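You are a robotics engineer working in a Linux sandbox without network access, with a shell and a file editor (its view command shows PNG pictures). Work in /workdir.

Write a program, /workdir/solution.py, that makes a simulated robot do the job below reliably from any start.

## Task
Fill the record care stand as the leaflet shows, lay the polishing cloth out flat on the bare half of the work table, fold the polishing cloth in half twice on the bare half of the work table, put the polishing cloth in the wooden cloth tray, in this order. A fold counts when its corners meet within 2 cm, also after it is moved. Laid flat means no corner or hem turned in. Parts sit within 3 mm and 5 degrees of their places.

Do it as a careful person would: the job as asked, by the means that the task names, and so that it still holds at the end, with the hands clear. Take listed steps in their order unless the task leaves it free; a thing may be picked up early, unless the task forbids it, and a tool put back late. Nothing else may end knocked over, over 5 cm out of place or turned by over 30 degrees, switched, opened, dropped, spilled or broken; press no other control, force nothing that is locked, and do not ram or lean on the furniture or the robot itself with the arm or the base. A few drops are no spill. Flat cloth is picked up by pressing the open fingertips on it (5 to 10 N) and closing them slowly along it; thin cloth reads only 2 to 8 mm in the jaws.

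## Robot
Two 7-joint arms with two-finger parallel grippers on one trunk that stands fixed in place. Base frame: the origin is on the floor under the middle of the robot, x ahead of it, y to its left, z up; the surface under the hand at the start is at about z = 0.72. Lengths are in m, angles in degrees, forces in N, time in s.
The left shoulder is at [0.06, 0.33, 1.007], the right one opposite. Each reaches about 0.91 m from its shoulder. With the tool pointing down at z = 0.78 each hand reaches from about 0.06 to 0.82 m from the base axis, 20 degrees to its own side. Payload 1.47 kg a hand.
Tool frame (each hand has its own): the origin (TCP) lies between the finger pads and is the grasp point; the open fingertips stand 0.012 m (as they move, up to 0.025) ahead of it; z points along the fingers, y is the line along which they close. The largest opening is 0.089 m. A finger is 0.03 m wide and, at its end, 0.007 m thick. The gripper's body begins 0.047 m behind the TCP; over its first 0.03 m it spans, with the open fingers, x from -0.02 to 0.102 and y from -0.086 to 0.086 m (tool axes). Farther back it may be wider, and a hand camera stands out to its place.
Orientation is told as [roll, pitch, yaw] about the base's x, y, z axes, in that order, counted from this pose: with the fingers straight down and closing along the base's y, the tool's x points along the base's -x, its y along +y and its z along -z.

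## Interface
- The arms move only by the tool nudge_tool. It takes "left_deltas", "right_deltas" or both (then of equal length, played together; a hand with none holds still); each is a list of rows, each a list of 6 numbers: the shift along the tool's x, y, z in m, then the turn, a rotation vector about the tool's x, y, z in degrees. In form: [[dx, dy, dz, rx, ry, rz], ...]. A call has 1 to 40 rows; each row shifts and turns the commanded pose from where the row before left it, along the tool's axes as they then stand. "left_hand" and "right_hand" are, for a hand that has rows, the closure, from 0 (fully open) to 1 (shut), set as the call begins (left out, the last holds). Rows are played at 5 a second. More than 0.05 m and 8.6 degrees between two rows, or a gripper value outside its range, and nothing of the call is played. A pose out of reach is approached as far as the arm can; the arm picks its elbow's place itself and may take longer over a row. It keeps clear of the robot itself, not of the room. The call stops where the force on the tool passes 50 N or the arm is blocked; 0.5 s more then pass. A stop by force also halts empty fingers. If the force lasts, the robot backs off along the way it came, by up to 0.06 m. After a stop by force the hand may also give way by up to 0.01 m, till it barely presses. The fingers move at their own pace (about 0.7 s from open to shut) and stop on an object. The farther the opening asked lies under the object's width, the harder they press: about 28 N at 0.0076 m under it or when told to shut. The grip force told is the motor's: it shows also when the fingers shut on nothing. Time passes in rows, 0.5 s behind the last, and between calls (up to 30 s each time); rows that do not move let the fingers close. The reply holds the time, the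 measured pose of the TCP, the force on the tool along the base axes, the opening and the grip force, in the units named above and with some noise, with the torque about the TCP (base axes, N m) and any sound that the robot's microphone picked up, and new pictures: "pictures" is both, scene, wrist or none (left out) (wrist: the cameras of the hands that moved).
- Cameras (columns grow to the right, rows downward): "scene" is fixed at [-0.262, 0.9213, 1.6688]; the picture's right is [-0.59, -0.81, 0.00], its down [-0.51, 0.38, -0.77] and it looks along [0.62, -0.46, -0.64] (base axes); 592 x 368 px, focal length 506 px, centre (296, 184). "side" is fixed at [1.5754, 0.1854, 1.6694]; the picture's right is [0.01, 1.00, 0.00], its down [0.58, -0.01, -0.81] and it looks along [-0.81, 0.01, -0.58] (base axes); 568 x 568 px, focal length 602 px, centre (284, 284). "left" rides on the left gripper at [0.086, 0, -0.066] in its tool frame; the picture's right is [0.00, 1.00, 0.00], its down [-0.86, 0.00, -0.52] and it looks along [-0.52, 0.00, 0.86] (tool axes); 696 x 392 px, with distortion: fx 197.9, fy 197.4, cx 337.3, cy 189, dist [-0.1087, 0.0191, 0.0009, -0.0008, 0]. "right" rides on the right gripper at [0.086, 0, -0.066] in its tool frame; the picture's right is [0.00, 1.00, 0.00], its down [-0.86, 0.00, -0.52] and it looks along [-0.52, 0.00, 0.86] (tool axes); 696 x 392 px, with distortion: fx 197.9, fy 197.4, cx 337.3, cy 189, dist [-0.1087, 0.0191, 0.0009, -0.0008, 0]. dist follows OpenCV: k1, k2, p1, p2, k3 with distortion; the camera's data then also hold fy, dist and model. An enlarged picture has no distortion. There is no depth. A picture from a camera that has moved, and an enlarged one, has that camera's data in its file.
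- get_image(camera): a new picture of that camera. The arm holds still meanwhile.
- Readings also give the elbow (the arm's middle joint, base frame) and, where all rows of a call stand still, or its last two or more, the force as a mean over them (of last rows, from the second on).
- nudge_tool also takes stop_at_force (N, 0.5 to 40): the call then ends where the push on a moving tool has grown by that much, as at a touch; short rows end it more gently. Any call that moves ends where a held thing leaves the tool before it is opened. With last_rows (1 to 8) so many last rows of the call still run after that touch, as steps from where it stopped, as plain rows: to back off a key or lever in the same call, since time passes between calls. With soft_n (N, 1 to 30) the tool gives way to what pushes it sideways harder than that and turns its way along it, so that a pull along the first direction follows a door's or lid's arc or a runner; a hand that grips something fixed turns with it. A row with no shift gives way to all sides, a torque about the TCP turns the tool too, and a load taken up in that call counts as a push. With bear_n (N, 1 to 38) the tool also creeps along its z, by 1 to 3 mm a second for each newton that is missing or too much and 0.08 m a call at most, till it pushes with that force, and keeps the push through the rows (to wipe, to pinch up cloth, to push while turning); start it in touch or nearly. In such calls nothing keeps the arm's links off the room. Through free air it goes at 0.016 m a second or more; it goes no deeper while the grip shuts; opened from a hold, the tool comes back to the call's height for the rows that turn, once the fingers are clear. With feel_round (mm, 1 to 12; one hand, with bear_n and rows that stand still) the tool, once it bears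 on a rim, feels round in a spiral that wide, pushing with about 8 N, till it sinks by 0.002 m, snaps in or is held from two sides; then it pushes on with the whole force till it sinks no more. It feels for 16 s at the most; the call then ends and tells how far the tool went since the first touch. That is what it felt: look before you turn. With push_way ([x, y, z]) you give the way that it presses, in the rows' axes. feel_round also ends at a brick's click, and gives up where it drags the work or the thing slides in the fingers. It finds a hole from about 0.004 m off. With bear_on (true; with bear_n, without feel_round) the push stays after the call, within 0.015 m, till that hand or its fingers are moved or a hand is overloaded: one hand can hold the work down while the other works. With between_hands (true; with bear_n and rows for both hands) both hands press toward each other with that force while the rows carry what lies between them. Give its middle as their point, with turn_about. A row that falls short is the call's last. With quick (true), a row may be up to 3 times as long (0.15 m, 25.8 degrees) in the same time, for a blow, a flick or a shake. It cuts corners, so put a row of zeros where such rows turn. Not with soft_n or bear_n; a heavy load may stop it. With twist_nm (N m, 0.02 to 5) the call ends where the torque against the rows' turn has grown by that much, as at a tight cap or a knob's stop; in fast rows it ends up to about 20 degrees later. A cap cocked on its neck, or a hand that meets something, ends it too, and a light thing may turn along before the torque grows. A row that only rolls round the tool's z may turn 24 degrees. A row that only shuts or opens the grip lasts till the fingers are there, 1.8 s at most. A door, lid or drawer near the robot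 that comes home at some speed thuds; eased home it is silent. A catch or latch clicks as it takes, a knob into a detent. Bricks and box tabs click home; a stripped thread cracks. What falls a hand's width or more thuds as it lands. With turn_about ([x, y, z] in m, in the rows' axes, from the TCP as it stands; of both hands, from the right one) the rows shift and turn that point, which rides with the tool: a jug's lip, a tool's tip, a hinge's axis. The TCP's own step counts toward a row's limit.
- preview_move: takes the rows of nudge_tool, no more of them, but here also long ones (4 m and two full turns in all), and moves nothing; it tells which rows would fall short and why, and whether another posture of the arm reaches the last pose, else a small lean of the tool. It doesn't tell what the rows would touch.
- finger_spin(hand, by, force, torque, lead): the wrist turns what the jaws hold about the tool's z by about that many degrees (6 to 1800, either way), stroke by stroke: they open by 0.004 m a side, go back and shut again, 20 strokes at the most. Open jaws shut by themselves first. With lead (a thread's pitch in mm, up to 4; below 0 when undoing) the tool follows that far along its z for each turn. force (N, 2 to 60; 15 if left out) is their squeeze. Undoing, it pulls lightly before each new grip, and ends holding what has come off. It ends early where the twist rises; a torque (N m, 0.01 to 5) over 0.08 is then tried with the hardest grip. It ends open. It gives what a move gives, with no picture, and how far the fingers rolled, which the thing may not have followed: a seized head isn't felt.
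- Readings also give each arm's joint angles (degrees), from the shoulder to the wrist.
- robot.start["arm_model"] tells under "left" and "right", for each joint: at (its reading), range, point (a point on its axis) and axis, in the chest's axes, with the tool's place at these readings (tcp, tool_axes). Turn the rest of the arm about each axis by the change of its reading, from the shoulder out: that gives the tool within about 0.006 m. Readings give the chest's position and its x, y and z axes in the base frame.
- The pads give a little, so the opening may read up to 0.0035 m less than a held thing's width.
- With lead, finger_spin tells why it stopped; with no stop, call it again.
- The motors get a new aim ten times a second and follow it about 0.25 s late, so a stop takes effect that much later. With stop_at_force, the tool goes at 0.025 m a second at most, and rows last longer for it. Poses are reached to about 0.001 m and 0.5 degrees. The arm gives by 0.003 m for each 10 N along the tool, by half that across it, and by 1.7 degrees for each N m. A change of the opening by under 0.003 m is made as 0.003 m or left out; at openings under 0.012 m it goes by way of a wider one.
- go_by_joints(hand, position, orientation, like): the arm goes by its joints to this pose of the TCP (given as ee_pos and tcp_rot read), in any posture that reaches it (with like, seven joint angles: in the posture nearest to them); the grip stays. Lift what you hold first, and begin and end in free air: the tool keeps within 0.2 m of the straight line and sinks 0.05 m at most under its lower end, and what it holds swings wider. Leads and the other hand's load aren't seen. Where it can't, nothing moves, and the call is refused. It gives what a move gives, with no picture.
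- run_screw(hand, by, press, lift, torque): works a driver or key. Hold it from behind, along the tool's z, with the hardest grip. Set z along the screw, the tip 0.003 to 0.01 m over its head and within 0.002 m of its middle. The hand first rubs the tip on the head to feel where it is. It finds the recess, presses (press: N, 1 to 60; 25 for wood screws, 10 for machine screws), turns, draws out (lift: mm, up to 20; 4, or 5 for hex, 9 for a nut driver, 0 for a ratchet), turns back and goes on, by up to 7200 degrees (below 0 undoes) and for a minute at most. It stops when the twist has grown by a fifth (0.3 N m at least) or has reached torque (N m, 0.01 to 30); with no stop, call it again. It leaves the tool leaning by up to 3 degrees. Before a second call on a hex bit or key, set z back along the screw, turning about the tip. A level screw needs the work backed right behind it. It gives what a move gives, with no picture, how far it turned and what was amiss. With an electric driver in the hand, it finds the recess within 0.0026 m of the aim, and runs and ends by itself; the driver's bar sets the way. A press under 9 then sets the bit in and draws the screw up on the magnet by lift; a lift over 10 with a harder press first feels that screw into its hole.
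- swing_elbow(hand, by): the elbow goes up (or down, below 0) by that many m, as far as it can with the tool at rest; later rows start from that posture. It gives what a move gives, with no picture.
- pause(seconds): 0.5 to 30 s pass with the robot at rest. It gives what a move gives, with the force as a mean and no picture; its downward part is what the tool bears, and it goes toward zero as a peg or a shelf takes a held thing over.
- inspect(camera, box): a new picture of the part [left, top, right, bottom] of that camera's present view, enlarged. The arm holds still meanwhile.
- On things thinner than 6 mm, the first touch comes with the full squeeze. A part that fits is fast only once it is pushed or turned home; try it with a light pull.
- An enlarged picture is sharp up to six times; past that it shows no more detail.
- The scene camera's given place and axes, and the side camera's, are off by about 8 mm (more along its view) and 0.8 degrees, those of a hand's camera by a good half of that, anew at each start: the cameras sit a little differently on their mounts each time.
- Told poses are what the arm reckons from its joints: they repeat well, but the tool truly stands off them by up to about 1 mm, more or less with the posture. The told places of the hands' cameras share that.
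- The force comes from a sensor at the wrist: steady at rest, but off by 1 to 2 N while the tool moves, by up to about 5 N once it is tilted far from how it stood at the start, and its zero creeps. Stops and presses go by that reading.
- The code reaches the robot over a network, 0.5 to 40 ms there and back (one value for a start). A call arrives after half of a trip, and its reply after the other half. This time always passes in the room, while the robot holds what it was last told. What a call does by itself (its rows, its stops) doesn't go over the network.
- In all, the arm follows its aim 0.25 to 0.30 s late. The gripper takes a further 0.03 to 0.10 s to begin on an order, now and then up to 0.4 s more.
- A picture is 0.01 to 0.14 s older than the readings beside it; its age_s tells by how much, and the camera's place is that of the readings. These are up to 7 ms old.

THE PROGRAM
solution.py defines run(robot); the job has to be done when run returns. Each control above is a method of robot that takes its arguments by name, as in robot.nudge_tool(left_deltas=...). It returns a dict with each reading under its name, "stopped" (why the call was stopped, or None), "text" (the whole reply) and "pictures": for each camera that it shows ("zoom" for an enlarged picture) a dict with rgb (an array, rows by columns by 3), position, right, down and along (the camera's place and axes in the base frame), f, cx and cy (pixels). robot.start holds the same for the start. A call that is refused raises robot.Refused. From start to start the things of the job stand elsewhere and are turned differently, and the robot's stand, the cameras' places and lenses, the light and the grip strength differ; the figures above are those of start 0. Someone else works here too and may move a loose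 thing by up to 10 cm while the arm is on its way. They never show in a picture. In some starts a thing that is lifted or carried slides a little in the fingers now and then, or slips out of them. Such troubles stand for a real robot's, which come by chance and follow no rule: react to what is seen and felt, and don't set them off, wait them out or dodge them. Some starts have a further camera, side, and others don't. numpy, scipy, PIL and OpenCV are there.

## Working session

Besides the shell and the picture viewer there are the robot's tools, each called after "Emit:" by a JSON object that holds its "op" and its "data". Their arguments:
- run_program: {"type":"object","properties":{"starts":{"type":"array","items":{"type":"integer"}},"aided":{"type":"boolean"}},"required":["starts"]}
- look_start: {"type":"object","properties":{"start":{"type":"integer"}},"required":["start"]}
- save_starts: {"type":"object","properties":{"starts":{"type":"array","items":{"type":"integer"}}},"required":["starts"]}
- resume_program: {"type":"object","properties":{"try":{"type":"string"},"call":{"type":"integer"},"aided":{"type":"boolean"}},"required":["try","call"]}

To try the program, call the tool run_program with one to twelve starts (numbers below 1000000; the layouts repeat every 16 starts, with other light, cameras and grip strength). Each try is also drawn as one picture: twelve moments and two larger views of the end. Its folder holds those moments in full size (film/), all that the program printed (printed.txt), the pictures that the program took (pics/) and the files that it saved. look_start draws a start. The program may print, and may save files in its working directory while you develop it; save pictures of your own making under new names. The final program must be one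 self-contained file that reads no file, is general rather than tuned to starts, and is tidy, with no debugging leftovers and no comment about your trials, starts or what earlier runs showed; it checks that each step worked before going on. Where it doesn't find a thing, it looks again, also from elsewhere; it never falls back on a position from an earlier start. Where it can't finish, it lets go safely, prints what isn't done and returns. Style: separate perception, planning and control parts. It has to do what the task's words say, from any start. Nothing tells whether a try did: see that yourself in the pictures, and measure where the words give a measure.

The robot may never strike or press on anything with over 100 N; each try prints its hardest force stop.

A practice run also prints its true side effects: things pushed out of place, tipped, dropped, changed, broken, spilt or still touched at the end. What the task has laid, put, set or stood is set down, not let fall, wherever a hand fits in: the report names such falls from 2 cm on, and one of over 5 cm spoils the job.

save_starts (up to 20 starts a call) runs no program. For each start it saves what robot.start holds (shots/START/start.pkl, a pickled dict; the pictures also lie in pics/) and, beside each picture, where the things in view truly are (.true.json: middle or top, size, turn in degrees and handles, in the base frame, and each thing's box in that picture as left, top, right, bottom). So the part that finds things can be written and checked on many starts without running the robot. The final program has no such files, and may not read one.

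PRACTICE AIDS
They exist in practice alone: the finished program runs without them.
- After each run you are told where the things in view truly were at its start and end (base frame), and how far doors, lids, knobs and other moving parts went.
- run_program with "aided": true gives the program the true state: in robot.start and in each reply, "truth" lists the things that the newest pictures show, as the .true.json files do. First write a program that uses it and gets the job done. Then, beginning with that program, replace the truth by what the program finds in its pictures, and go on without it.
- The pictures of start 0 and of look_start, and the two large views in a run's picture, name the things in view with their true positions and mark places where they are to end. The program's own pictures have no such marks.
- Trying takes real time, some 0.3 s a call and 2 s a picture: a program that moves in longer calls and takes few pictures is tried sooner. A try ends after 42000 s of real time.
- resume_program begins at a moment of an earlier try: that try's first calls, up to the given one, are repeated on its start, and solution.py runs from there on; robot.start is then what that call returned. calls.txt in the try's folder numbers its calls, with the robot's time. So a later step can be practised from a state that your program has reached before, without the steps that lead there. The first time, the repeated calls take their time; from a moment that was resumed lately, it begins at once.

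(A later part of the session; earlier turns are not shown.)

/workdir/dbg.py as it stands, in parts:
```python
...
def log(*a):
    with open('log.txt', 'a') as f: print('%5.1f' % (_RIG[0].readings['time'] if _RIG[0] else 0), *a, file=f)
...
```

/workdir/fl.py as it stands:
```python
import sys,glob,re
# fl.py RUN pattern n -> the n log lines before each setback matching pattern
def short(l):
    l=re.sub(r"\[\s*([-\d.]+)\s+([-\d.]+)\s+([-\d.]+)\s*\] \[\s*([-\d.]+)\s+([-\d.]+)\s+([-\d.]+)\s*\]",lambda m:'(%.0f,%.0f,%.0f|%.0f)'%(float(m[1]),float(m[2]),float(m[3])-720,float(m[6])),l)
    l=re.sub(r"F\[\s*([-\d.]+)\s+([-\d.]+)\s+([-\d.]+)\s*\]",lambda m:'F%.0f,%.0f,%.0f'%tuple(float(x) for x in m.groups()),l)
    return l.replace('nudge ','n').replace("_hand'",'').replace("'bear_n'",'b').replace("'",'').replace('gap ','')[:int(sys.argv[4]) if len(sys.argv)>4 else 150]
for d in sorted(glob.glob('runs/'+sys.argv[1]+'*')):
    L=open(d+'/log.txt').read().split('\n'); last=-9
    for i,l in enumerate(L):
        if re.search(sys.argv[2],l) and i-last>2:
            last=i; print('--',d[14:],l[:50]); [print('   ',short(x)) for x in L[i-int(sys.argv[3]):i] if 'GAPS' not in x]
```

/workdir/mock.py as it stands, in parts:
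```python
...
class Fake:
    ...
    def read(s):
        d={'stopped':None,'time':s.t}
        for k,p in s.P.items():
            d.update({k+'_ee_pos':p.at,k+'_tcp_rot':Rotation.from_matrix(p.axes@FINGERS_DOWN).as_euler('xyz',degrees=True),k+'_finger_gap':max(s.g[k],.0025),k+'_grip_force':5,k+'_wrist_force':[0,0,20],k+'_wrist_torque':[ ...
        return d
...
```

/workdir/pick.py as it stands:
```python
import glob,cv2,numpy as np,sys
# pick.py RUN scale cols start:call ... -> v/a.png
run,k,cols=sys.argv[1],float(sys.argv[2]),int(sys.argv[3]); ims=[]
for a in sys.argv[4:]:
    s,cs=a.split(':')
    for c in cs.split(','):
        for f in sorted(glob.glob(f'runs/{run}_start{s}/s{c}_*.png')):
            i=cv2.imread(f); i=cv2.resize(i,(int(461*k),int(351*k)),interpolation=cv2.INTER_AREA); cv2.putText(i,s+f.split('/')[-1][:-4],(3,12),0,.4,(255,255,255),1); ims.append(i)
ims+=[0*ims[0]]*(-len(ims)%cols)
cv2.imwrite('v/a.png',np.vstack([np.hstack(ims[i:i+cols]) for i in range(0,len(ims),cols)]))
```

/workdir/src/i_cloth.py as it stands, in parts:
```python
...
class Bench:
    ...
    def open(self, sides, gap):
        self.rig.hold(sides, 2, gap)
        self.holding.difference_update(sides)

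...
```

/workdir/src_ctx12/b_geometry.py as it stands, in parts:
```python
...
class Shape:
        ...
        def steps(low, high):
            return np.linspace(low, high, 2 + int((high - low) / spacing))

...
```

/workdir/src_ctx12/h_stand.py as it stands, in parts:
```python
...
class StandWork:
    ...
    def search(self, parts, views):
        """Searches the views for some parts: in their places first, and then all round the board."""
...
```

View /workdir/v/a.png

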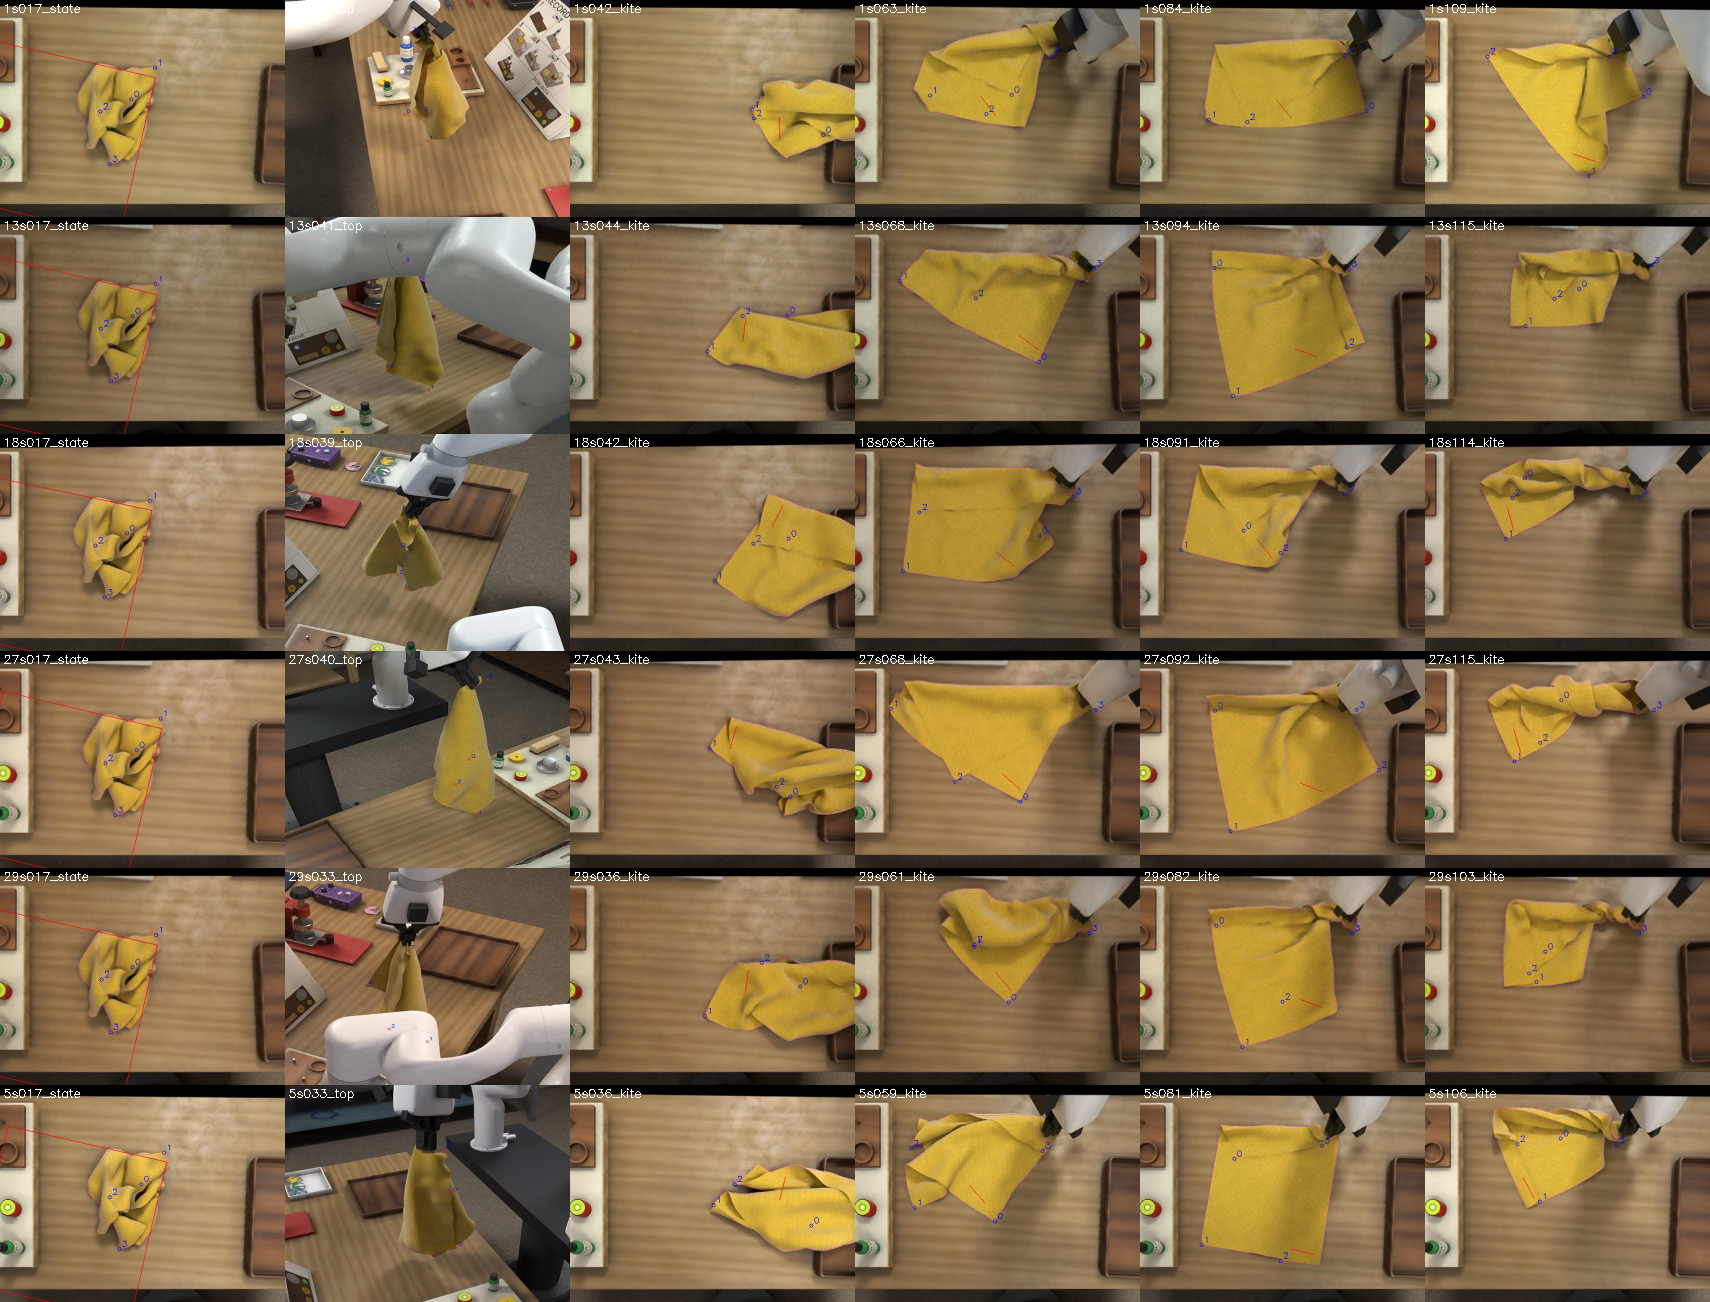

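```bash
cd /workdir && which gcc cc g++ clang tcc; python -c "import numba" 2>&1 | tail -1; python pick.py 086 0.62 6 1:133,154,157,178,187 4:039 13:119,14[0-4],145,169,173 4:063 18:118,13[5-9],141,165,169 4:091 27:119,13[5-9],142,161,182,186 29:107,13[0-2],133,156,177,181 5:110,13[0-5],136,163,187,208 4:139,160,163,182,213
```

```text
ModuleNotFoundError: No module named 'numba'which: no gcc in (/usr/local/sbin:/usr/local/bin:/usr/sbin:/usr/bin:/sbin:/bin)
which: no cc in (/usr/local/sbin:/usr/local/bin:/usr/sbin:/usr/bin:/sbin:/bin)
which: no g++ in (/usr/local/sbin:/usr/local/bin:/usr/sbin:/usr/bin:/sbin:/bin)
which: no clang in (/usr/local/sbin:/usr/local/bin:/usr/sbin:/usr/bin:/sbin:/bin)
which: no tcc in (/usr/local/sbin:/usr/local/bin:/usr/sbin:/usr/bin:/sbin:/bin)
```

View /workdir/v/a.png

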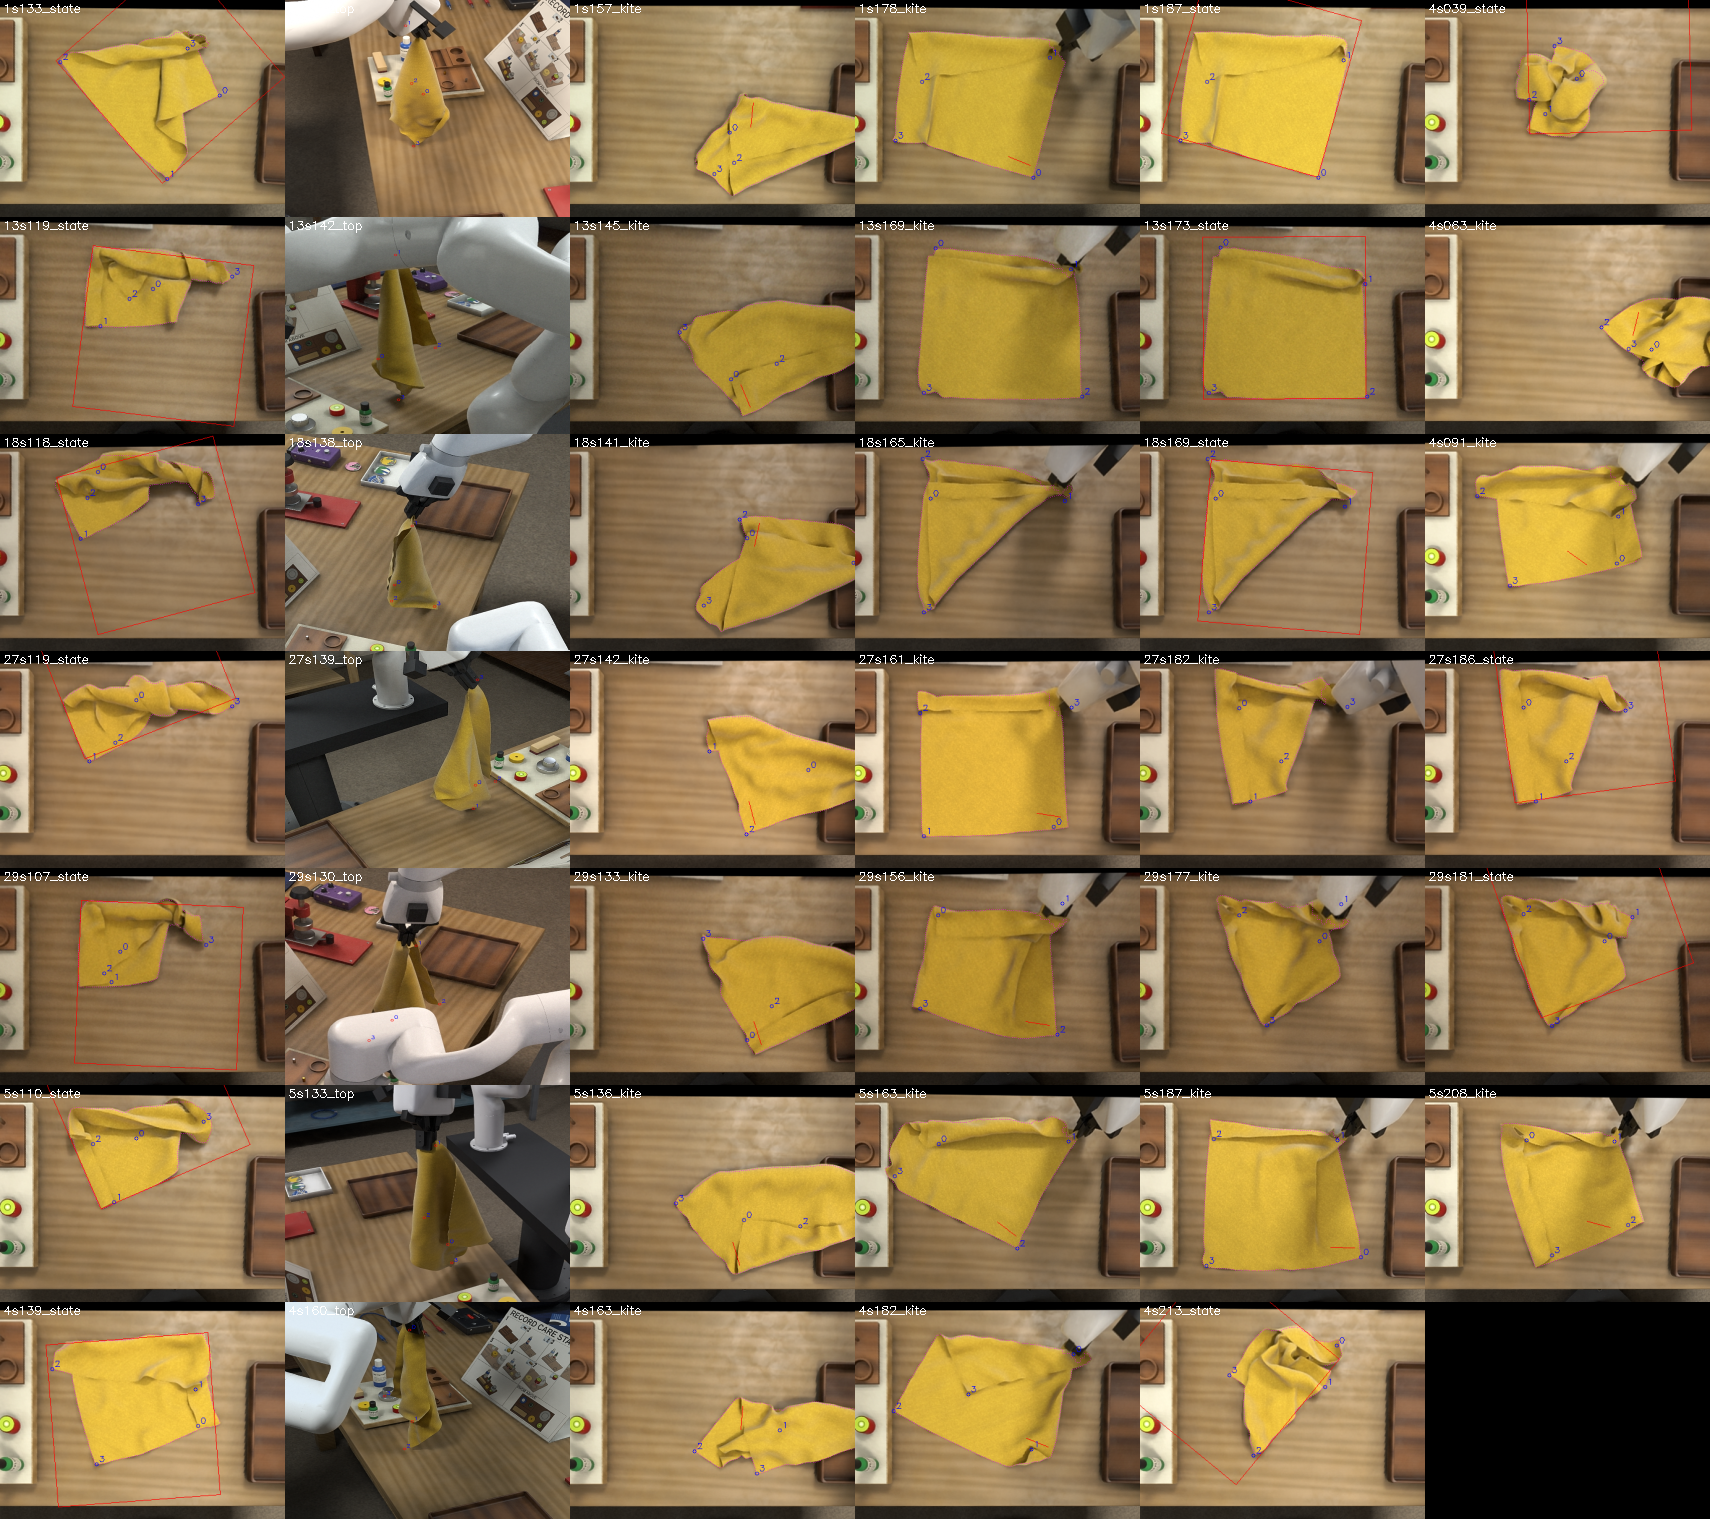

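```bash
cd /workdir && python fl.py 086 "SETBACK take_by" 13 130 | cut -c1-150 | head -90
```

```text
-- 1 245.2 < SETBACK take_by the fingers don't hold the
    222.9 #114 n2 {left: 1.0} l (629,42,358|0) 0.0 g23 F-0,0,0 r (360,-360,330|-50) 40.0 g0 F0,0,0 
    222.9 #115 look left
    225.1 #116 n8 {left: 1.0} l (731,170,244|23) 0.0 g22 F0,0,0 r (359,-360,330|-50) 40.0 g0 F0,0,0 
    225.1 #117 look left
    225.1 > take_by
    229.2 #118 n17  l (338,578,330|80) 0.0 g22 F-0,0,-0 
    233.8 #119 n20 {right: 0.66} r (551,-0,61|-168) 30.0 g0 F0,0,0 
    234.5 #120 n1  r (550,-2,55|-168) 30.0 g0 F0,0,0 
    236.2 #121 n6  r (550,-2,32|-168) 30.0 g0 F0,0,0 
    237.2 #122 n2 {b: 10} r (551,-1,27|-168) 30.0 g0 F-0,-0,4 
    238.2 #123 n2 {b: 10} r (552,-1,26|-168) 30.0 g0 F-2,-1,9 
    239.3 #124 n3 {right: 0.75, b: 10} r (552,0,27|-167) 20.4 g0 F-1,0,10 
    245.2 #125 n3 {right: 1.0, b: 10} r (552,2,26|-168) 0.4 g1 F0,1,9 
-- 3  53.6 < SETBACK take_by the fingers don't hold the
     34.6 #19 look left
     36.8 #20 n8 {left: 1.0} l (731,256,244|24) 0.0 g23 F-0,0,0 r (360,-359,331|-50) 89.0 g0 F0,-0,0 
     36.8 #21 look left
     36.8 > take_by
     40.5 #22 n15  l (340,579,331|80) 0.0 g23 F0,-0,0 
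     45.8 #23 n24 {right: 0.66} r (566,190,62|159) 30.1 g0 F0,0,0 
     46.6 #24 n1  r (566,190,57|159) 30.1 g0 F0,0,0 
     48.3 #25 n6  r (567,190,34|159) 30.1 g0 F0,-0,1 
     49.3 #26 n2 {b: 10} r (568,190,28|159) 30.1 g0 F-0,-0,4 
     50.2 #27 n2 {b: 10} r (570,191,28|159) 30.4 g1 F-1,0,7 
     51.4 #28 n3 {b: 10} r (570,192,28|159) 30.4 g0 F-1,-0,10 
     52.5 #29 n3 {right: 0.75, b: 10} r (571,192,28|159) 20.8 g1 F-1,-0,10 
     53.6 #30 n3 {right: 1.0, b: 10} r (571,192,28|159) 0.3 g2 F1,2,10 
-- 3  98.9 < SETBACK take_by the fingers don't hold the
     76.4 #43 n15  l (339,579,331|80) 0.0 g23 F0,-0,-0 
     81.5 #44 n23 {right: 0.66} r (571,198,60|165) 30.1 g0 F1,0,0 
     82.3 #45 n1  r (572,200,58|165) 30.1 g0 F0,-0,1 
     84.0 #46 n6  r (571,199,35|165) 30.1 g0 F0,0,1 
     84.9 #47 n2 {b: 10} r (573,199,29|165) 30.1 g0 F0,-0,3 
     85.8 #48 n2 {b: 10} r (574,199,29|165) 30.1 g1 F-1,-1,8 
     87.0 #49 n3 {b: 10} r (575,200,29|165) 30.1 g0 F-1,-1,9 
     88.3 #50 n3 {right: 0.75, b: 10} r (575,200,29|165) 19.8 g1 F-1,-1,10 
     94.2 #51 n3 {right: 1.0, b: 10} r (576,200,28|165) 2.9 g3 F-0,-0,10 
     94.9 #52 n1 {b: 10} r (576,200,28|165) 2.9 g3 F-0,-1,10 
     96.0 #53 n2 {right: 0.84, b: 10} r (576,200,29|165) 13.4 g0 F0,0,10 
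     97.6 #54 n2 {right: 1.0, b: 10} r (577,200,28|165) 0.0 g22 F1,0,10 
     98.9 #55 n4  r (574,198,43|165) 0.0 g23 F1,-0,0 
-- 3 316.0 < SETBACK take_by the fingers don't hold the
    297.5 #162 look left
    297.5 > take_by
    301.2 #163 n15  l (338,578,330|80) 0.0 g22 F0,0,0 
    305.9 #164 n21 {right: 0.66} r (608,102,59|-173) 29.4 g0 F0,0,0 
    306.7 #165 n1  r (606,102,54|-173) 29.4 g0 F-0,-0,0 
    308.4 #166 n6  r (607,103,34|-173) 29.4 g0 F0,0,1 
    309.3 #167 n2 {b: 10} r (607,103,27|-173) 29.4 g0 F-0,0,3 
    310.2 #168 n2 {b: 10} r (608,104,26|-173) 30.1 g1 F-2,-0,9 
    311.4 #169 n3 {b: 10} r (608,104,26|-173) 30.1 g0 F-2,-1,10 
    312.5 #170 n3 {b: 10} r (609,104,26|-173) 30.1 g0 F-2,-1,10 
    313.6 #171 n3 {b: 10} r (609,104,26|-173) 30.1 g0 F-2,-1,11 
    314.9 #172 n3 {right: 0.75, b: 10} r (610,104,27|-173) 19.5 g1 F0,-0,10 
    316.0 #173 n3 {right: 1.0, b: 10} r (610,103,26|-173) 0.0 g1 F-1,-2,11 
-- 30  56.4 < SETBACK take_by the fingers don't hold the
     35.9 #19 look left
     38.1 #20 n8 {left: 1.0} l (582,328,245|25) 0.0 g18 F-0,-0,0 r (360,-360,330|-50) 88.7 g0 F-0,-0,-0 
     38.1 #21 look left
     38.1 > take_by
     41.3 #22 n12  l (340,581,330|80) 0.0 g18 F0,0,-0 
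     47.3 #23 n27 {right: 0.66} r (419,236,60|139) 30.0 g0 F-0,-0,-0 
     48.2 #24 n1  r (419,237,54|139) 30.0 g0 F0,-0,-0 
     50.0 #25 n6  r (419,237,33|139) 30.0 g0 F0,-0,0 
     51.0 #26 n2 {b: 10} r (419,238,27|139) 30.0 g0 F-0,-0,3 
     52.0 #27 n2 {b: 10} r (420,239,26|139) 30.4 g1 F-1,-2,8 
     53.8 #28 n3 {right: 0.75, b: 10} r (421,240,27|139) 22.0 g0 F0,-1,10 
     55.0 #29 n3 {right: 1.0, b: 10} r (420,240,26|139) 0.8 g26 F-1,-0,9 
     56.4 #30 n4  r (419,238,44|139) 0.4 g27 F-0,0,-0 
-- 30 100.8 < SETBACK take_by the fingers don't hold the
     85.8 #45 n1  r (423,248,55|155) 29.6 g0 F0,-0,-0 
     87.7 #46 n6  r (422,247,32|154) 29.6 g0 F-0,-0,0 
     88.7 #47 n2 {b: 10} r (422,248,28|154) 29.6 g1 F-0,-1,4 
     89.7 #48 n2 {b: 10} r (423,248,27|154) 29.6 g1 F-1,-2,8 
     90.9 #49 n3 {b: 10} r (423,249,27|154) 30.0 g1 F-1,-2,10 
     92.1 #50 n3 {b: 10} r (423,249,27|154) 30.0 g1 F-1,-2,10 
     93.3 #51 n3 {b: 10} r (423,249,27|154) 30.0 g1 F-1,-2,10 
     94.5 #52 n3 {right: 0.75, b: 10} r (424,250,27|154) 20.7 g2 F-1,-0,10 
     95.7 #53 n3 {right: 1.0, b: 10} r (424,250,27|155) 1.1 g1 F0,2,8 
     96.5 #54 n1 {b: 10} r (424,251,27|155) 0.8 g0 F-0,-0,10 
     97.8 #55 n2 {right: 0.84, b: 10} r (424,251,27|155) 14.1 g0 F-0,0,10 
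     99.4 #56 n2 {right: 1.0, b: 10} r (424,251,26|155) 0.0 g22 F1,2,9 
    100.8 #57 n4  r (422,247,42|155) 0.0 g22 F-0,-0,-0 
-- 4 235.2 < SETBACK take_by the fingers don't hold the
    220.1 #119 n14 {right: 0.57} r (596,-59,57|-116) 39.6 g0 F1,0,-0 
    220.8 #120 n1  r (597,-58,55|-116) 39.6 g0 F1,-0,-1 
    222.6 #121 n6  r (596,-58,31|-116) 39.6 g0 F0,-0,-0 
    224.2 #122 n2 {b: 10} r (597,-57,26|-116) 37.7 g1 F-1,-1,6 
    225.4 #123 n3 {b: 10} r (598,-57,26|-116) 37.7 g2 F-2,-1,11 
```

```bash
cd /workdir && sed -n '/def gather/,/def open/p;/---- laying flat/,/def comb_out/p' src_ctx11/i_cloth.py; sed -n '/^def grip_pose/,$p' src_ctx11/f_cloth.py
```

```text
    def gather(self, sides, opening, force=PINCH_FORCE):
        """Presses the open fingertips on the cloth and shuts them along it, step by step."""
        self.holding.update(sides)
        self.bear_evenly(sides, force)
        for gap in (*np.arange(opening - 0.008, 0.02, -0.008), 0.0):
            self.level(sides, force, gap)
        self.check_hold()

    def pinch(self, poses, opening, clear=0.004, outline=None, force=PINCH_FORCE):
        """Pinches the cloth up at each hand's pose and lifts it a little."""
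        self.hover(poses, opening, clear, outline)
        self.gather(list(poses), opening, force)
        self.move({side: [self.rig.pose(side).shifted(UP * 0.025)] for side in poses}, 0.08, rest=0)
        self.check_hold()

    def open(self, sides, gap):
    # ---- laying flat ----

    def draw_out(self, outline):
        """Lifts the cloth, by a corner if it shows one, and lays it out toward the tray in a long shape. The right hand keeps hold."""
        bench = self.bench
        choices = [(grip_pose("right", bench.frame.carrying(grip), opening), opening, -outline.gap(grip.at)[0])
                   for grip, opening in first_grips(outline, bench.tray_lane()) if bench.is_bare(grip.at)]
        choices = [choice for choice in choices if choice[0] is not None]
        if not choices:
            raise Setback("the cloth is out of reach")
        pose, opening, depth = choices[self.setbacks % len(choices)]
        bench.rest("left")
        bench.pinch({"right": pose}, opening, 0.03 if depth > 0.03 else 0.007)
        bench.carry({"right": [bench.tip("right") + UP * 0.08, [0.14, 0.06, 0.40], [0.14, 0.08, 0.40], [0.14, 0.02, 0.34],
                               [0.15, -0.2, 0.1], [0.15, -0.31, 0.05]]}, 0.17)

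    def spread_by(self, grip):
        """Takes a grip with the left hand, stretches the cloth between both hands and combs it over the table's edge.
        The right hand keeps hold."""
        bench, grip = self.bench, self.bench.frame.carrying(grip)
        pose = grip_pose("left", grip, CREASE_OPENING, wrist_turn("left", grip.carrying(Pose(np.zeros(3), stance_axes("left", WIDE)))))
        if pose is None:
            raise Setback("the cloth is out of reach")
        bench.pinch({"left": pose}, CREASE_OPENING, 0.005, force=7)
        self.peek('second')
        span = self.span() - 0.005
        bench.carry({side: [at_height(bench.tip(side), 0.1), [0.1, sign * span / 2, 0.33]] for side, sign in SIDES.items()},
                    0.17, {"left": WIDE})
        bench.lead({side: [[0.1, sign * 0.17, 0.33]] for side, sign in SIDES.items()}, 0.05, rest=0, stop_at_force=2.5)
        bench.check_hold()
        self.carry_both([[-0.05, 0, 0.33], [-0.05, 0, 0.2], [0.04, 0, 0.08], [0.14, 0, 0.04], [0.29, 0, 0.03], [0.3, 0, 0.015]],
                        self.span() - 0.006, 0.17)
        bench.let_go(["left"])

    def spread(self, outline):
        """Opens the cloth out till its near hem lies open from corner to corner."""
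        self.draw_out(self.observe((0, 1), outline.middle))
        outline = self.observe()
        grip = side_grip(outline, self.bench.tip("right"))
        self.note(outline, grip)
        if grip is None:
            raise Setback("the cloth shows no second place to take it by")
        for _ in range(3):
            self.spread_by(grip)
            outline = self.observe()
            grip = None if open_hem(outline, 180, 0.295) else next_grip(outline, self.bench.tip("right"))
            self.note(outline, grip)
            if grip is None:
                break
        self.bench.let_go(["right"])

    def comb_out(self, pinches):
def grip_pose(side, grip, opening, turn=100):
    """A pose for pinching at a grip, closing as nearly along its x as the arm can, or None."""
    for swerve in (0, 15, -15, 30, -30, 45, -45, 60, -60, 75, -75, 90):
        pose = pinch_pose(side, grip.at, heading(grip.axes[:, 0]) + swerve, opening, turn)
        if pose is not None:
            return pose
    return None


def deepest_point(outline, tray):
    """The point that lies deepest in the outline while it is clear of the tray's rim and of the table's edge."""
    points = outline.middle + outline.plan.cells[::4, ::4].reshape(-1, 3)
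    off_rim = np.abs(np.abs(tray.local(points)[:, :2]).max(axis=1) - TRAY_ROOM / 2)
    return points[np.minimum.reduce([-outline.gap(points), off_rim - 0.035, points[:, 0] - 0.025]).argmax()]


def corner_grip(corner):
    """The grip by a corner: its x points inward from the hem that runs along the corner's x."""
    return corner.carrying(Pose([0.022, 0.035, 0], about_up(90)))


def first_grips(outline, tray):
    """Grips for drawing the cloth out, each with the fingers' opening: by a square corner, by a tip, or anywhere."""
    corners = sorted(outline.corners(), key=lambda corner: corner.at[0])
    return ([(corner_grip(corner), CREASE_OPENING) for corner in corners[:2]]
            + [(Pose(point + 0.025 * inward, about_up(heading(inward) + 90)), 0.03) for point, inward, _ in outline.spikes()[:2]]
            + [(Pose(deepest_point(outline, tray)), CREASE_OPENING)])


def side_grip(outline, held):
    """A grip at the fuller side of the drawn-out cloth, nearly a hem's length from the held point, or None."""
    held = at_height(held, 0)
    length = heading(max(outline.points - held, key=np.linalg.norm))
    pads = [[x * (CREASE_OPENING / 2 + 0.004), 0, 0] for x in (-1, 0, 1)]
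    for distance in np.arange(0.275, 0.15, -0.015):
        for aside in np.outer(np.arange(40, -1, -1), (1, -1)).ravel():
            grip = Pose(held, about_up(length + aside - 90)).carrying(Pose(LEFTWARD * distance))
            if outline.gap(grip.world(pads)).max() < -0.01 and grip.at[0] > 0.04:
                return grip
    return None


def next_grip(outline, held):
    """The grip by the corner that hung lowest, which is one next to the held corner, or None."""
    corners = [corner for corner in outline.corners() if 0.16 < apart(corner.at, held) < 0.335 and 0.004 < corner.at[0] < held[0] - 0.08]
    return corner_grip(min(corners, key=lambda corner: corner.at[0])) if corners else None
```

```bash
cd /workdir && python - <<'E'
import re,os,glob
for s in (32,7):
    d=f'runs/086_start{s}'; L=open(d+'/log.txt').read().split('\n'); prev=None; steps=[]
    for l in L:
        m=re.search(r' > (\w+)',l)
        if m: steps.append(m[1])
        m=re.match(r'\s*([\d.]+) #(\d+) look',l)
        if m:
            t=os.path.getmtime(f'{d}/v{int(m[2]):03d}.pkl')
            if prev: print(s,m[2],'sim %.1f real %.0f'%(float(m[1])-prev[0],t-prev[1]),steps, end=' | ')
            prev=(float(m[1]),t); steps=[]
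    print()
E
cat src/g_control.py; cat src/z_run.py; cat mock.py | head -80
```

```text
32 5 sim 0.0 real 2 [] | 32 7 sim 2.6 real 9 [] | 32 9 sim 2.8 real 9 [] | 32 11 sim 4.4 real 11 [] | 32 13 sim 3.7 real 9 [] | 32 15 sim 6.8 real 21 [] | 32 17 sim 1.9 real 6 [] | 32 19 sim 1.1 real 4 [] | 32 21 sim 2.2 real 5 [] | 32 36 sim 25.9 real 201 ['take_by'] | 32 39 sim 7.9 real 98 [] | 32 55 sim 23.1 real 302 ['spread_by'] | 32 60 sim 12.7 real 124 [] | 32 64 sim 9.7 real 29 [] | 32 94 sim 53.4 real 366 ['lay_by_near_hem'] | 32 96 sim 4.9 real 10 ['fold_first'] | 32 114 sim 33.3 real 267 [] | 32 122 sim 19.0 real 106 ['shift'] | 32 125 sim 9.5 real 28 ['fold_second'] | 32 143 sim 24.4 real 337 [] | 32 144 sim 0.0 real 2 [] | 32 152 sim 22.4 real 157 [] | 32 153 sim 0.0 real 1 [] | 32 161 sim 19.0 real 113 ['shift'] | 32 162 sim 0.0 real 2 [] | 32 165 sim 8.7 real 24 ['put_away'] | 32 172 sim 6.8 real 60 [] | 32 177 sim 14.1 real 123 [] | 32 178 sim 0.0 real 1 [] | 
7 5 sim 0.0 real 1 [] | 7 7 sim 2.9 real 10 [] | 7 9 sim 3.0 real 10 [] | 7 11 sim 4.5 real 13 [] | 7 13 sim 3.8 real 11 [] | 7 15 sim 6.3 real 18 [] | 7 17 sim 1.7 real 5 [] | 7 19 sim 1.1 real 4 [] | 7 21 sim 2.2 real 5 [] | 7 36 sim 26.0 real 200 ['take_by'] | 7 39 sim 8.5 real 101 [] | 7 58 sim 27.9 real 371 ['spread_by'] | 7 63 sim 12.4 real 145 [] | 7 67 sim 6.9 real 23 [] | 7 99 sim 54.4 real 405 ['lay_by_near_hem'] | 7 120 sim 35.3 real 262 ['smooth'] | 7 122 sim 4.8 real 16 ['fold_first'] | 7 139 sim 29.0 real 310 [] | 7 147 sim 18.9 real 101 ['shift'] | 7 150 sim 9.4 real 20 ['fold_second'] | 7 171 sim 25.2 real 277 [] | 7 172 sim 0.0 real 2 [] | 7 180 sim 22.1 real 213 [] | 7 181 sim 0.0 real 1 [] | 7 189 sim 18.8 real 145 ['shift'] | 7 190 sim 0.0 real 1 [] | 7 193 sim 9.0 real 26 ['put_away'] | 7 200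 sim 11.2 real 139 [] | 7 205 sim 14.1 real 97 [] | 
# ======================================================================================
# Control: moving the hands and taking pictures
# ======================================================================================

class Setback(Exception):
    """A step didn't work, but may work when it is tried again."""


class Unfinished(Exception):
    """The job can't be carried on."""


class Rig:
    """The robot, with its latest readings. Poses are in the base frame."""

    def __init__(self, robot):
        self.robot = robot
        self.readings = dict(robot.start)
        self.lenses = robot.start["pictures"]
        self.cameras = {name: Camera() for name in self.lenses}

    def call(self, control, **arguments):
        reply = getattr(self.robot, control)(**arguments)
        self.readings.update(reply)
        return reply

    def pose(self, side):
        return Pose(self.readings[f"{side}_ee_pos"], tool_axes(*self.readings[f"{side}_tcp_rot"]))

    def gap(self, side):
        return self.readings[f"{side}_finger_gap"]

    def grip(self, side):
        return self.readings[f"{side}_grip_force"]

    def hand(self, side, whole=True):
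        return Body(hand_shape(self.gap(side), whole), self.pose(side).at, self.pose(side).axes)

    def force(self, side):
        return np.array(self.readings[f"{side}_wrist_force"])

    def torque(self, side):
        """The torque on the tool, about its own axes."""
        return np.array(self.readings[f"{side}_wrist_torque"]) @ self.pose(side).axes

    def move(self, paths, speed=0.2, gaps=None, rest=2, **options):
        """Moves each hand of paths through its waypoints (as many for each), starting and ending gently.
        gaps are openings to take as the move begins. Returns why the move was stopped, or None."""
        tracks = {side: [self.pose(side), *path] for side, path in paths.items()}
        legs = np.max([[max(np.linalg.norm(b.at - a.at) * 5 / speed, np.linalg.norm(a.turn_to(b)) / 7.5) + 1e-6
                        for a, b in zip(track, track[1:])] for track in tracks.values()], axis=0)
        marks = np.r_[0, np.cumsum(legs)]
        count = int(np.ceil(marks[-1])) + (2 if marks[-1] > 1 else 0)
        paces = np.minimum(np.minimum(np.arange(count) + 1, count - np.arange(count)) / 3, 1)
        places = np.interp(np.cumsum(paces) / paces.sum() * marks[-1], marks, np.arange(len(marks)))
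        rows = {}
        for side, track in tracks.items():
            legs_reached = np.minimum(places.astype(int), len(track) - 2)
            poses = [track[0], *(track[leg].toward(track[leg + 1], place - leg) for leg, place in zip(legs_reached, places))]
            rows[side] = [[*map(float, a.local(b.at)), *map(float, a.turn_to(b))] for a, b in zip(poses, poses[1:])]
        stopped = self.play({side: rows[side] + [[0.0] * 6] * rest for side in rows}, gaps, **options)
        if not stopped and any(np.linalg.norm(self.pose(side).at - path[-1].at) > 0.02 for side, path in paths.items()):
            return "the arm fell short of its goal"
        return stopped

    def play(self, rows, gaps=None, **options):
        closures = {f"{side}_hand": float(np.clip(1 - gap / WIDEST_GAP, 0, 1)) for side, gap in (gaps or {}).items()}
        for first in range(0, len(next(iter(rows.values()))), 40):
            deltas = {f"{side}_deltas": side_rows[first:first + 40] for side, side_rows in rows.items()}
            stopped = self.call("nudge_tool", **deltas, **closures, **options)["stopped"]
            if stopped:
                return stopped
            closures = {}
        return None

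    def hold(self, sides, rows=2, gap=None, **options):
        """Keeps the hands still for some rows, while their fingers go to the opening gap if one is given."""
        return self.play({side: [[0.0] * 6] * rows for side in sides}, None if gap is None else dict.fromkeys(sides, gap), **options)

    def settle(self, side, goal):
        """Takes out what is left sideways between the hand and a goal that it has nearly reached."""
        for _ in range(3):
            if apart(self.pose(side).at, goal.at) < 0.0006:
                break
            self.move({side: [goal]}, speed=0.05, rest=1)

    def take_posture(self, side, position, yaw):
        """Goes by the joints to a pose in free air, with the elbow up and the last joint on its outer side."""
        joints = [0, 0, 0, 90, 0, 90, -135]
        self.call("go_by_joints", hand=side, position=position, orientation=[0, 0, yaw], like=joints)

    def look(self, name, points=None):
        """A view from a camera, enlarged to the given points, or of all that it sees."""
        lens = self.lenses[name]
        size = np.array(lens["rgb"].shape[1::-1])
        low, high = np.zeros(2), size
        if points is not None:
            camera = (self.pose(name).carrying(HAND_CAMERA) if name in SIDES
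                      else Pose(lens["position"], np.c_[lens["right"], lens["down"], lens["along"]]))
            seen = camera.local(points)
            pixels = seen[:, :2] / np.maximum(seen[:, 2:], 0.02)
            squared = np.minimum((pixels ** 2).sum(axis=1, keepdims=True), 4.0)
            k1, k2 = lens.get("dist", (0, 0))[:2]
            pixels = np.clip(pixels * (1 + k1 * squared + k2 * squared ** 2) * lens["f"] + [lens["cx"], lens["cy"]], 0, size)
            half = size / 2 * np.clip((np.ptp(pixels, axis=0) / size).max(), 0.17, 1.0)
            middle = np.clip((pixels.min(axis=0) + pixels.max(axis=0)) / 2, half, size - half)
            low, high = middle - half, middle + half
        picture = self.call("inspect", camera=name, box=[int(round(edge)) for edge in (*low, *high)])["pictures"]["zoom"]
        return View(picture, self.cameras[name], [self.hand(side, side != name) for side in SIDES])
def run(robot):
    rig = Rig(robot)
    rig.move({"right": [RESTING["right"]]})
    rig.take_posture("left", *PARKED["left"])
    stand = StandWork(rig)
    stand.fill()
    bench = Bench(rig, stand.board)
    bench.survey()
    ClothWork(rig, bench).finish()
    bench.rest(*BOTH)
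# dry run of the cloth moves against a kinematic mock
from oc import *
class Fake:
    def __init__(s):
        s.P={k:Pose(v.at,v.axes) for k,v in RESTING.items()}; s.g={'left':.08,'right':.08}; s.t=0; s.worst={}; s.tag=''; s.start={**s.read(),'pictures':{}}
    def read(s):
        d={'stopped':None,'time':s.t}
        for k,p in s.P.items():
            d.update({k+'_ee_pos':p.at,k+'_tcp_rot':Rotation.from_matrix(p.axes@FINGERS_DOWN).as_euler('xyz',degrees=True),k+'_finger_gap':max(s.g[k],.0025),k+'_grip_force':5,k+'_wrist_force':[0,0,20],k+'_wrist_torque':[0,0,0]})
        return d
    def nudge_tool(s,**a):
        n=len(a.get('left_deltas') or a.get('right_deltas')); s.t+=n*.2+.5; assert 1<=n<=40
        for i in range(n):
            for k in s.P:
                if k+'_hand' in a: s.g[k]=(1-a[k+'_hand'])*WIDEST_GAP
                if k+'_deltas' in a:
                    r=np.array(a[k+'_deltas'][i]); assert np.linalg.norm(r[:3])<=.05 and np.linalg.norm(r[3:])<=8.6,(r,s.tag)
                    p=s.P[k]=s.P[k].carrying(Pose(r[:3],turned(np.radians(r[3:])))); w=s.worst.setdefault(s.tag,[0,999,0,0,9])
                    w[:4]=max(w[0],stretch(k,p)),min(w[1],wrist_turn(k,p)),max(w[2],wrist_turn(k,p)),max(w[3],np.degrees(np.arccos(-p.axes[2,2]-1e-9)))
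            w[4]=min(w[4],Body(hand_shape(s.g['right']),s.P['right'].at,s.P['right'].axes).distance(s.P['left'].world(hand_shape(s.g['left']).skin(.02))).min()) if np.linalg.norm(s.P['left'].at-s.P['right'].at)<.35 else w[4]
        return s.read()
def make(edge,y):
    f=Fake(); rig=Rig(f); rig.look=lambda *a:None
    b=Bench(rig,Body(BOARD,[edge+.195,y,.72],np.eye(3))); b.frame=Pose([edge,y-.33,.72]); b.tray=Body(TRAY,b.frame.world([.13,-.36,0]),np.eye(3))
    c=ClothWork(rig,b); b.bear=lambda sides,force:rig.hold(sides,2); c.report=c.peek=c.note=lambda *a:None; return f,b,c
Outline.disagreement=lambda *a:0
Outline.later_length=lambda *a:0
if __name__=='__main__':
    O={k:load('082',*k) for k in [(18,178),(29,175)]}; O.update({k:load('083',*k) for k in [(13,18),(13,34),(13,50),(3,56),(3,153),(18,104),(18,123)]})
    for lay in [(.47,.48),(.47,.38),(.32,.38),(.32,.53)]:
        f,b,c=make(*lay); seq=[]
        def obs(looks=(0,),middle=BENCH_MIDDLE):
            for l in looks: b.view(l,middle)
            return O[seq.pop(0)]
        c.observe=obs; sq=fit_oblong(O[18,178],SIZES[0]); print(lay)
        def go(tag,fn):
            f.tag=tag; t=f.t
            try: fn()
            except Setback as e: print('  SETBACK',e); b.withdraw()
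            w=f.worst[tag]; t=f.t-t; t0=f.t; f.tag=tag+'L'; b.view(0,BENCH_MIDDLE); w2=f.worst[f.tag]
            print('  %-8s %3.0fs stretch %.3f turn %3.0f..%3.0f lean %2.0f room %3.0f | look %2.0fs room %3.0f'%(tag,t,*w[:4],w[4]*1000,f.t-t0,w2[4]*1000))
        seq[:]=[(13,18),(13,34),(13,50),(18,123),(3,56)]; go('spread',lambda:c.spread(O[13,18])); print(seq)
        go('loosen',lambda:c.loosen(O[3,153]))
        go('near',lambda:c.lay_by_near_hem(hem_pinches(b.frame,O[3,56],180)))
        go('smooth',lambda:c.smooth(O[18,178],sq))
        for e in (180,0):
            h=hem_pinches(b.frame,O[18,178],e)
            if h: go('comb%d'%e,lambda:c.comb_out(h))
        go('pull',lambda:c.pull_in(O[29,175]))
        go('fold1',lambda:c.fold_first(O[18,178],sq))
        go('shift',lambda:c.shift(Pose([.08,0,0]),Pose([HALF+.018,-.04,0],about_up(-90))))
        go('fold2',lambda:c.fold_second(O[18,178],Pose([HALF+.018,-.04,0],about_up(-90))))
        go('press',lambda:c.press_crease(Pose([.095,-.04,0])))
        go('away',lambda:c.put_away(O[18,178],b.tray_lane().carrying(Pose([-(TRAY_ROOM+HALF)/2-.04,0,0]))))
```

```bash
cd /workdir && python pick.py 083 0.62 6 1:034,051 13:034,050,079,097 18:035,053,088,104,123,139 25:035,053 29:034,052 3:037,056 30:035,053 32:035,051 13:155,174 1:114,132,150,194,212 18:165
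```

```text
(no output)
```

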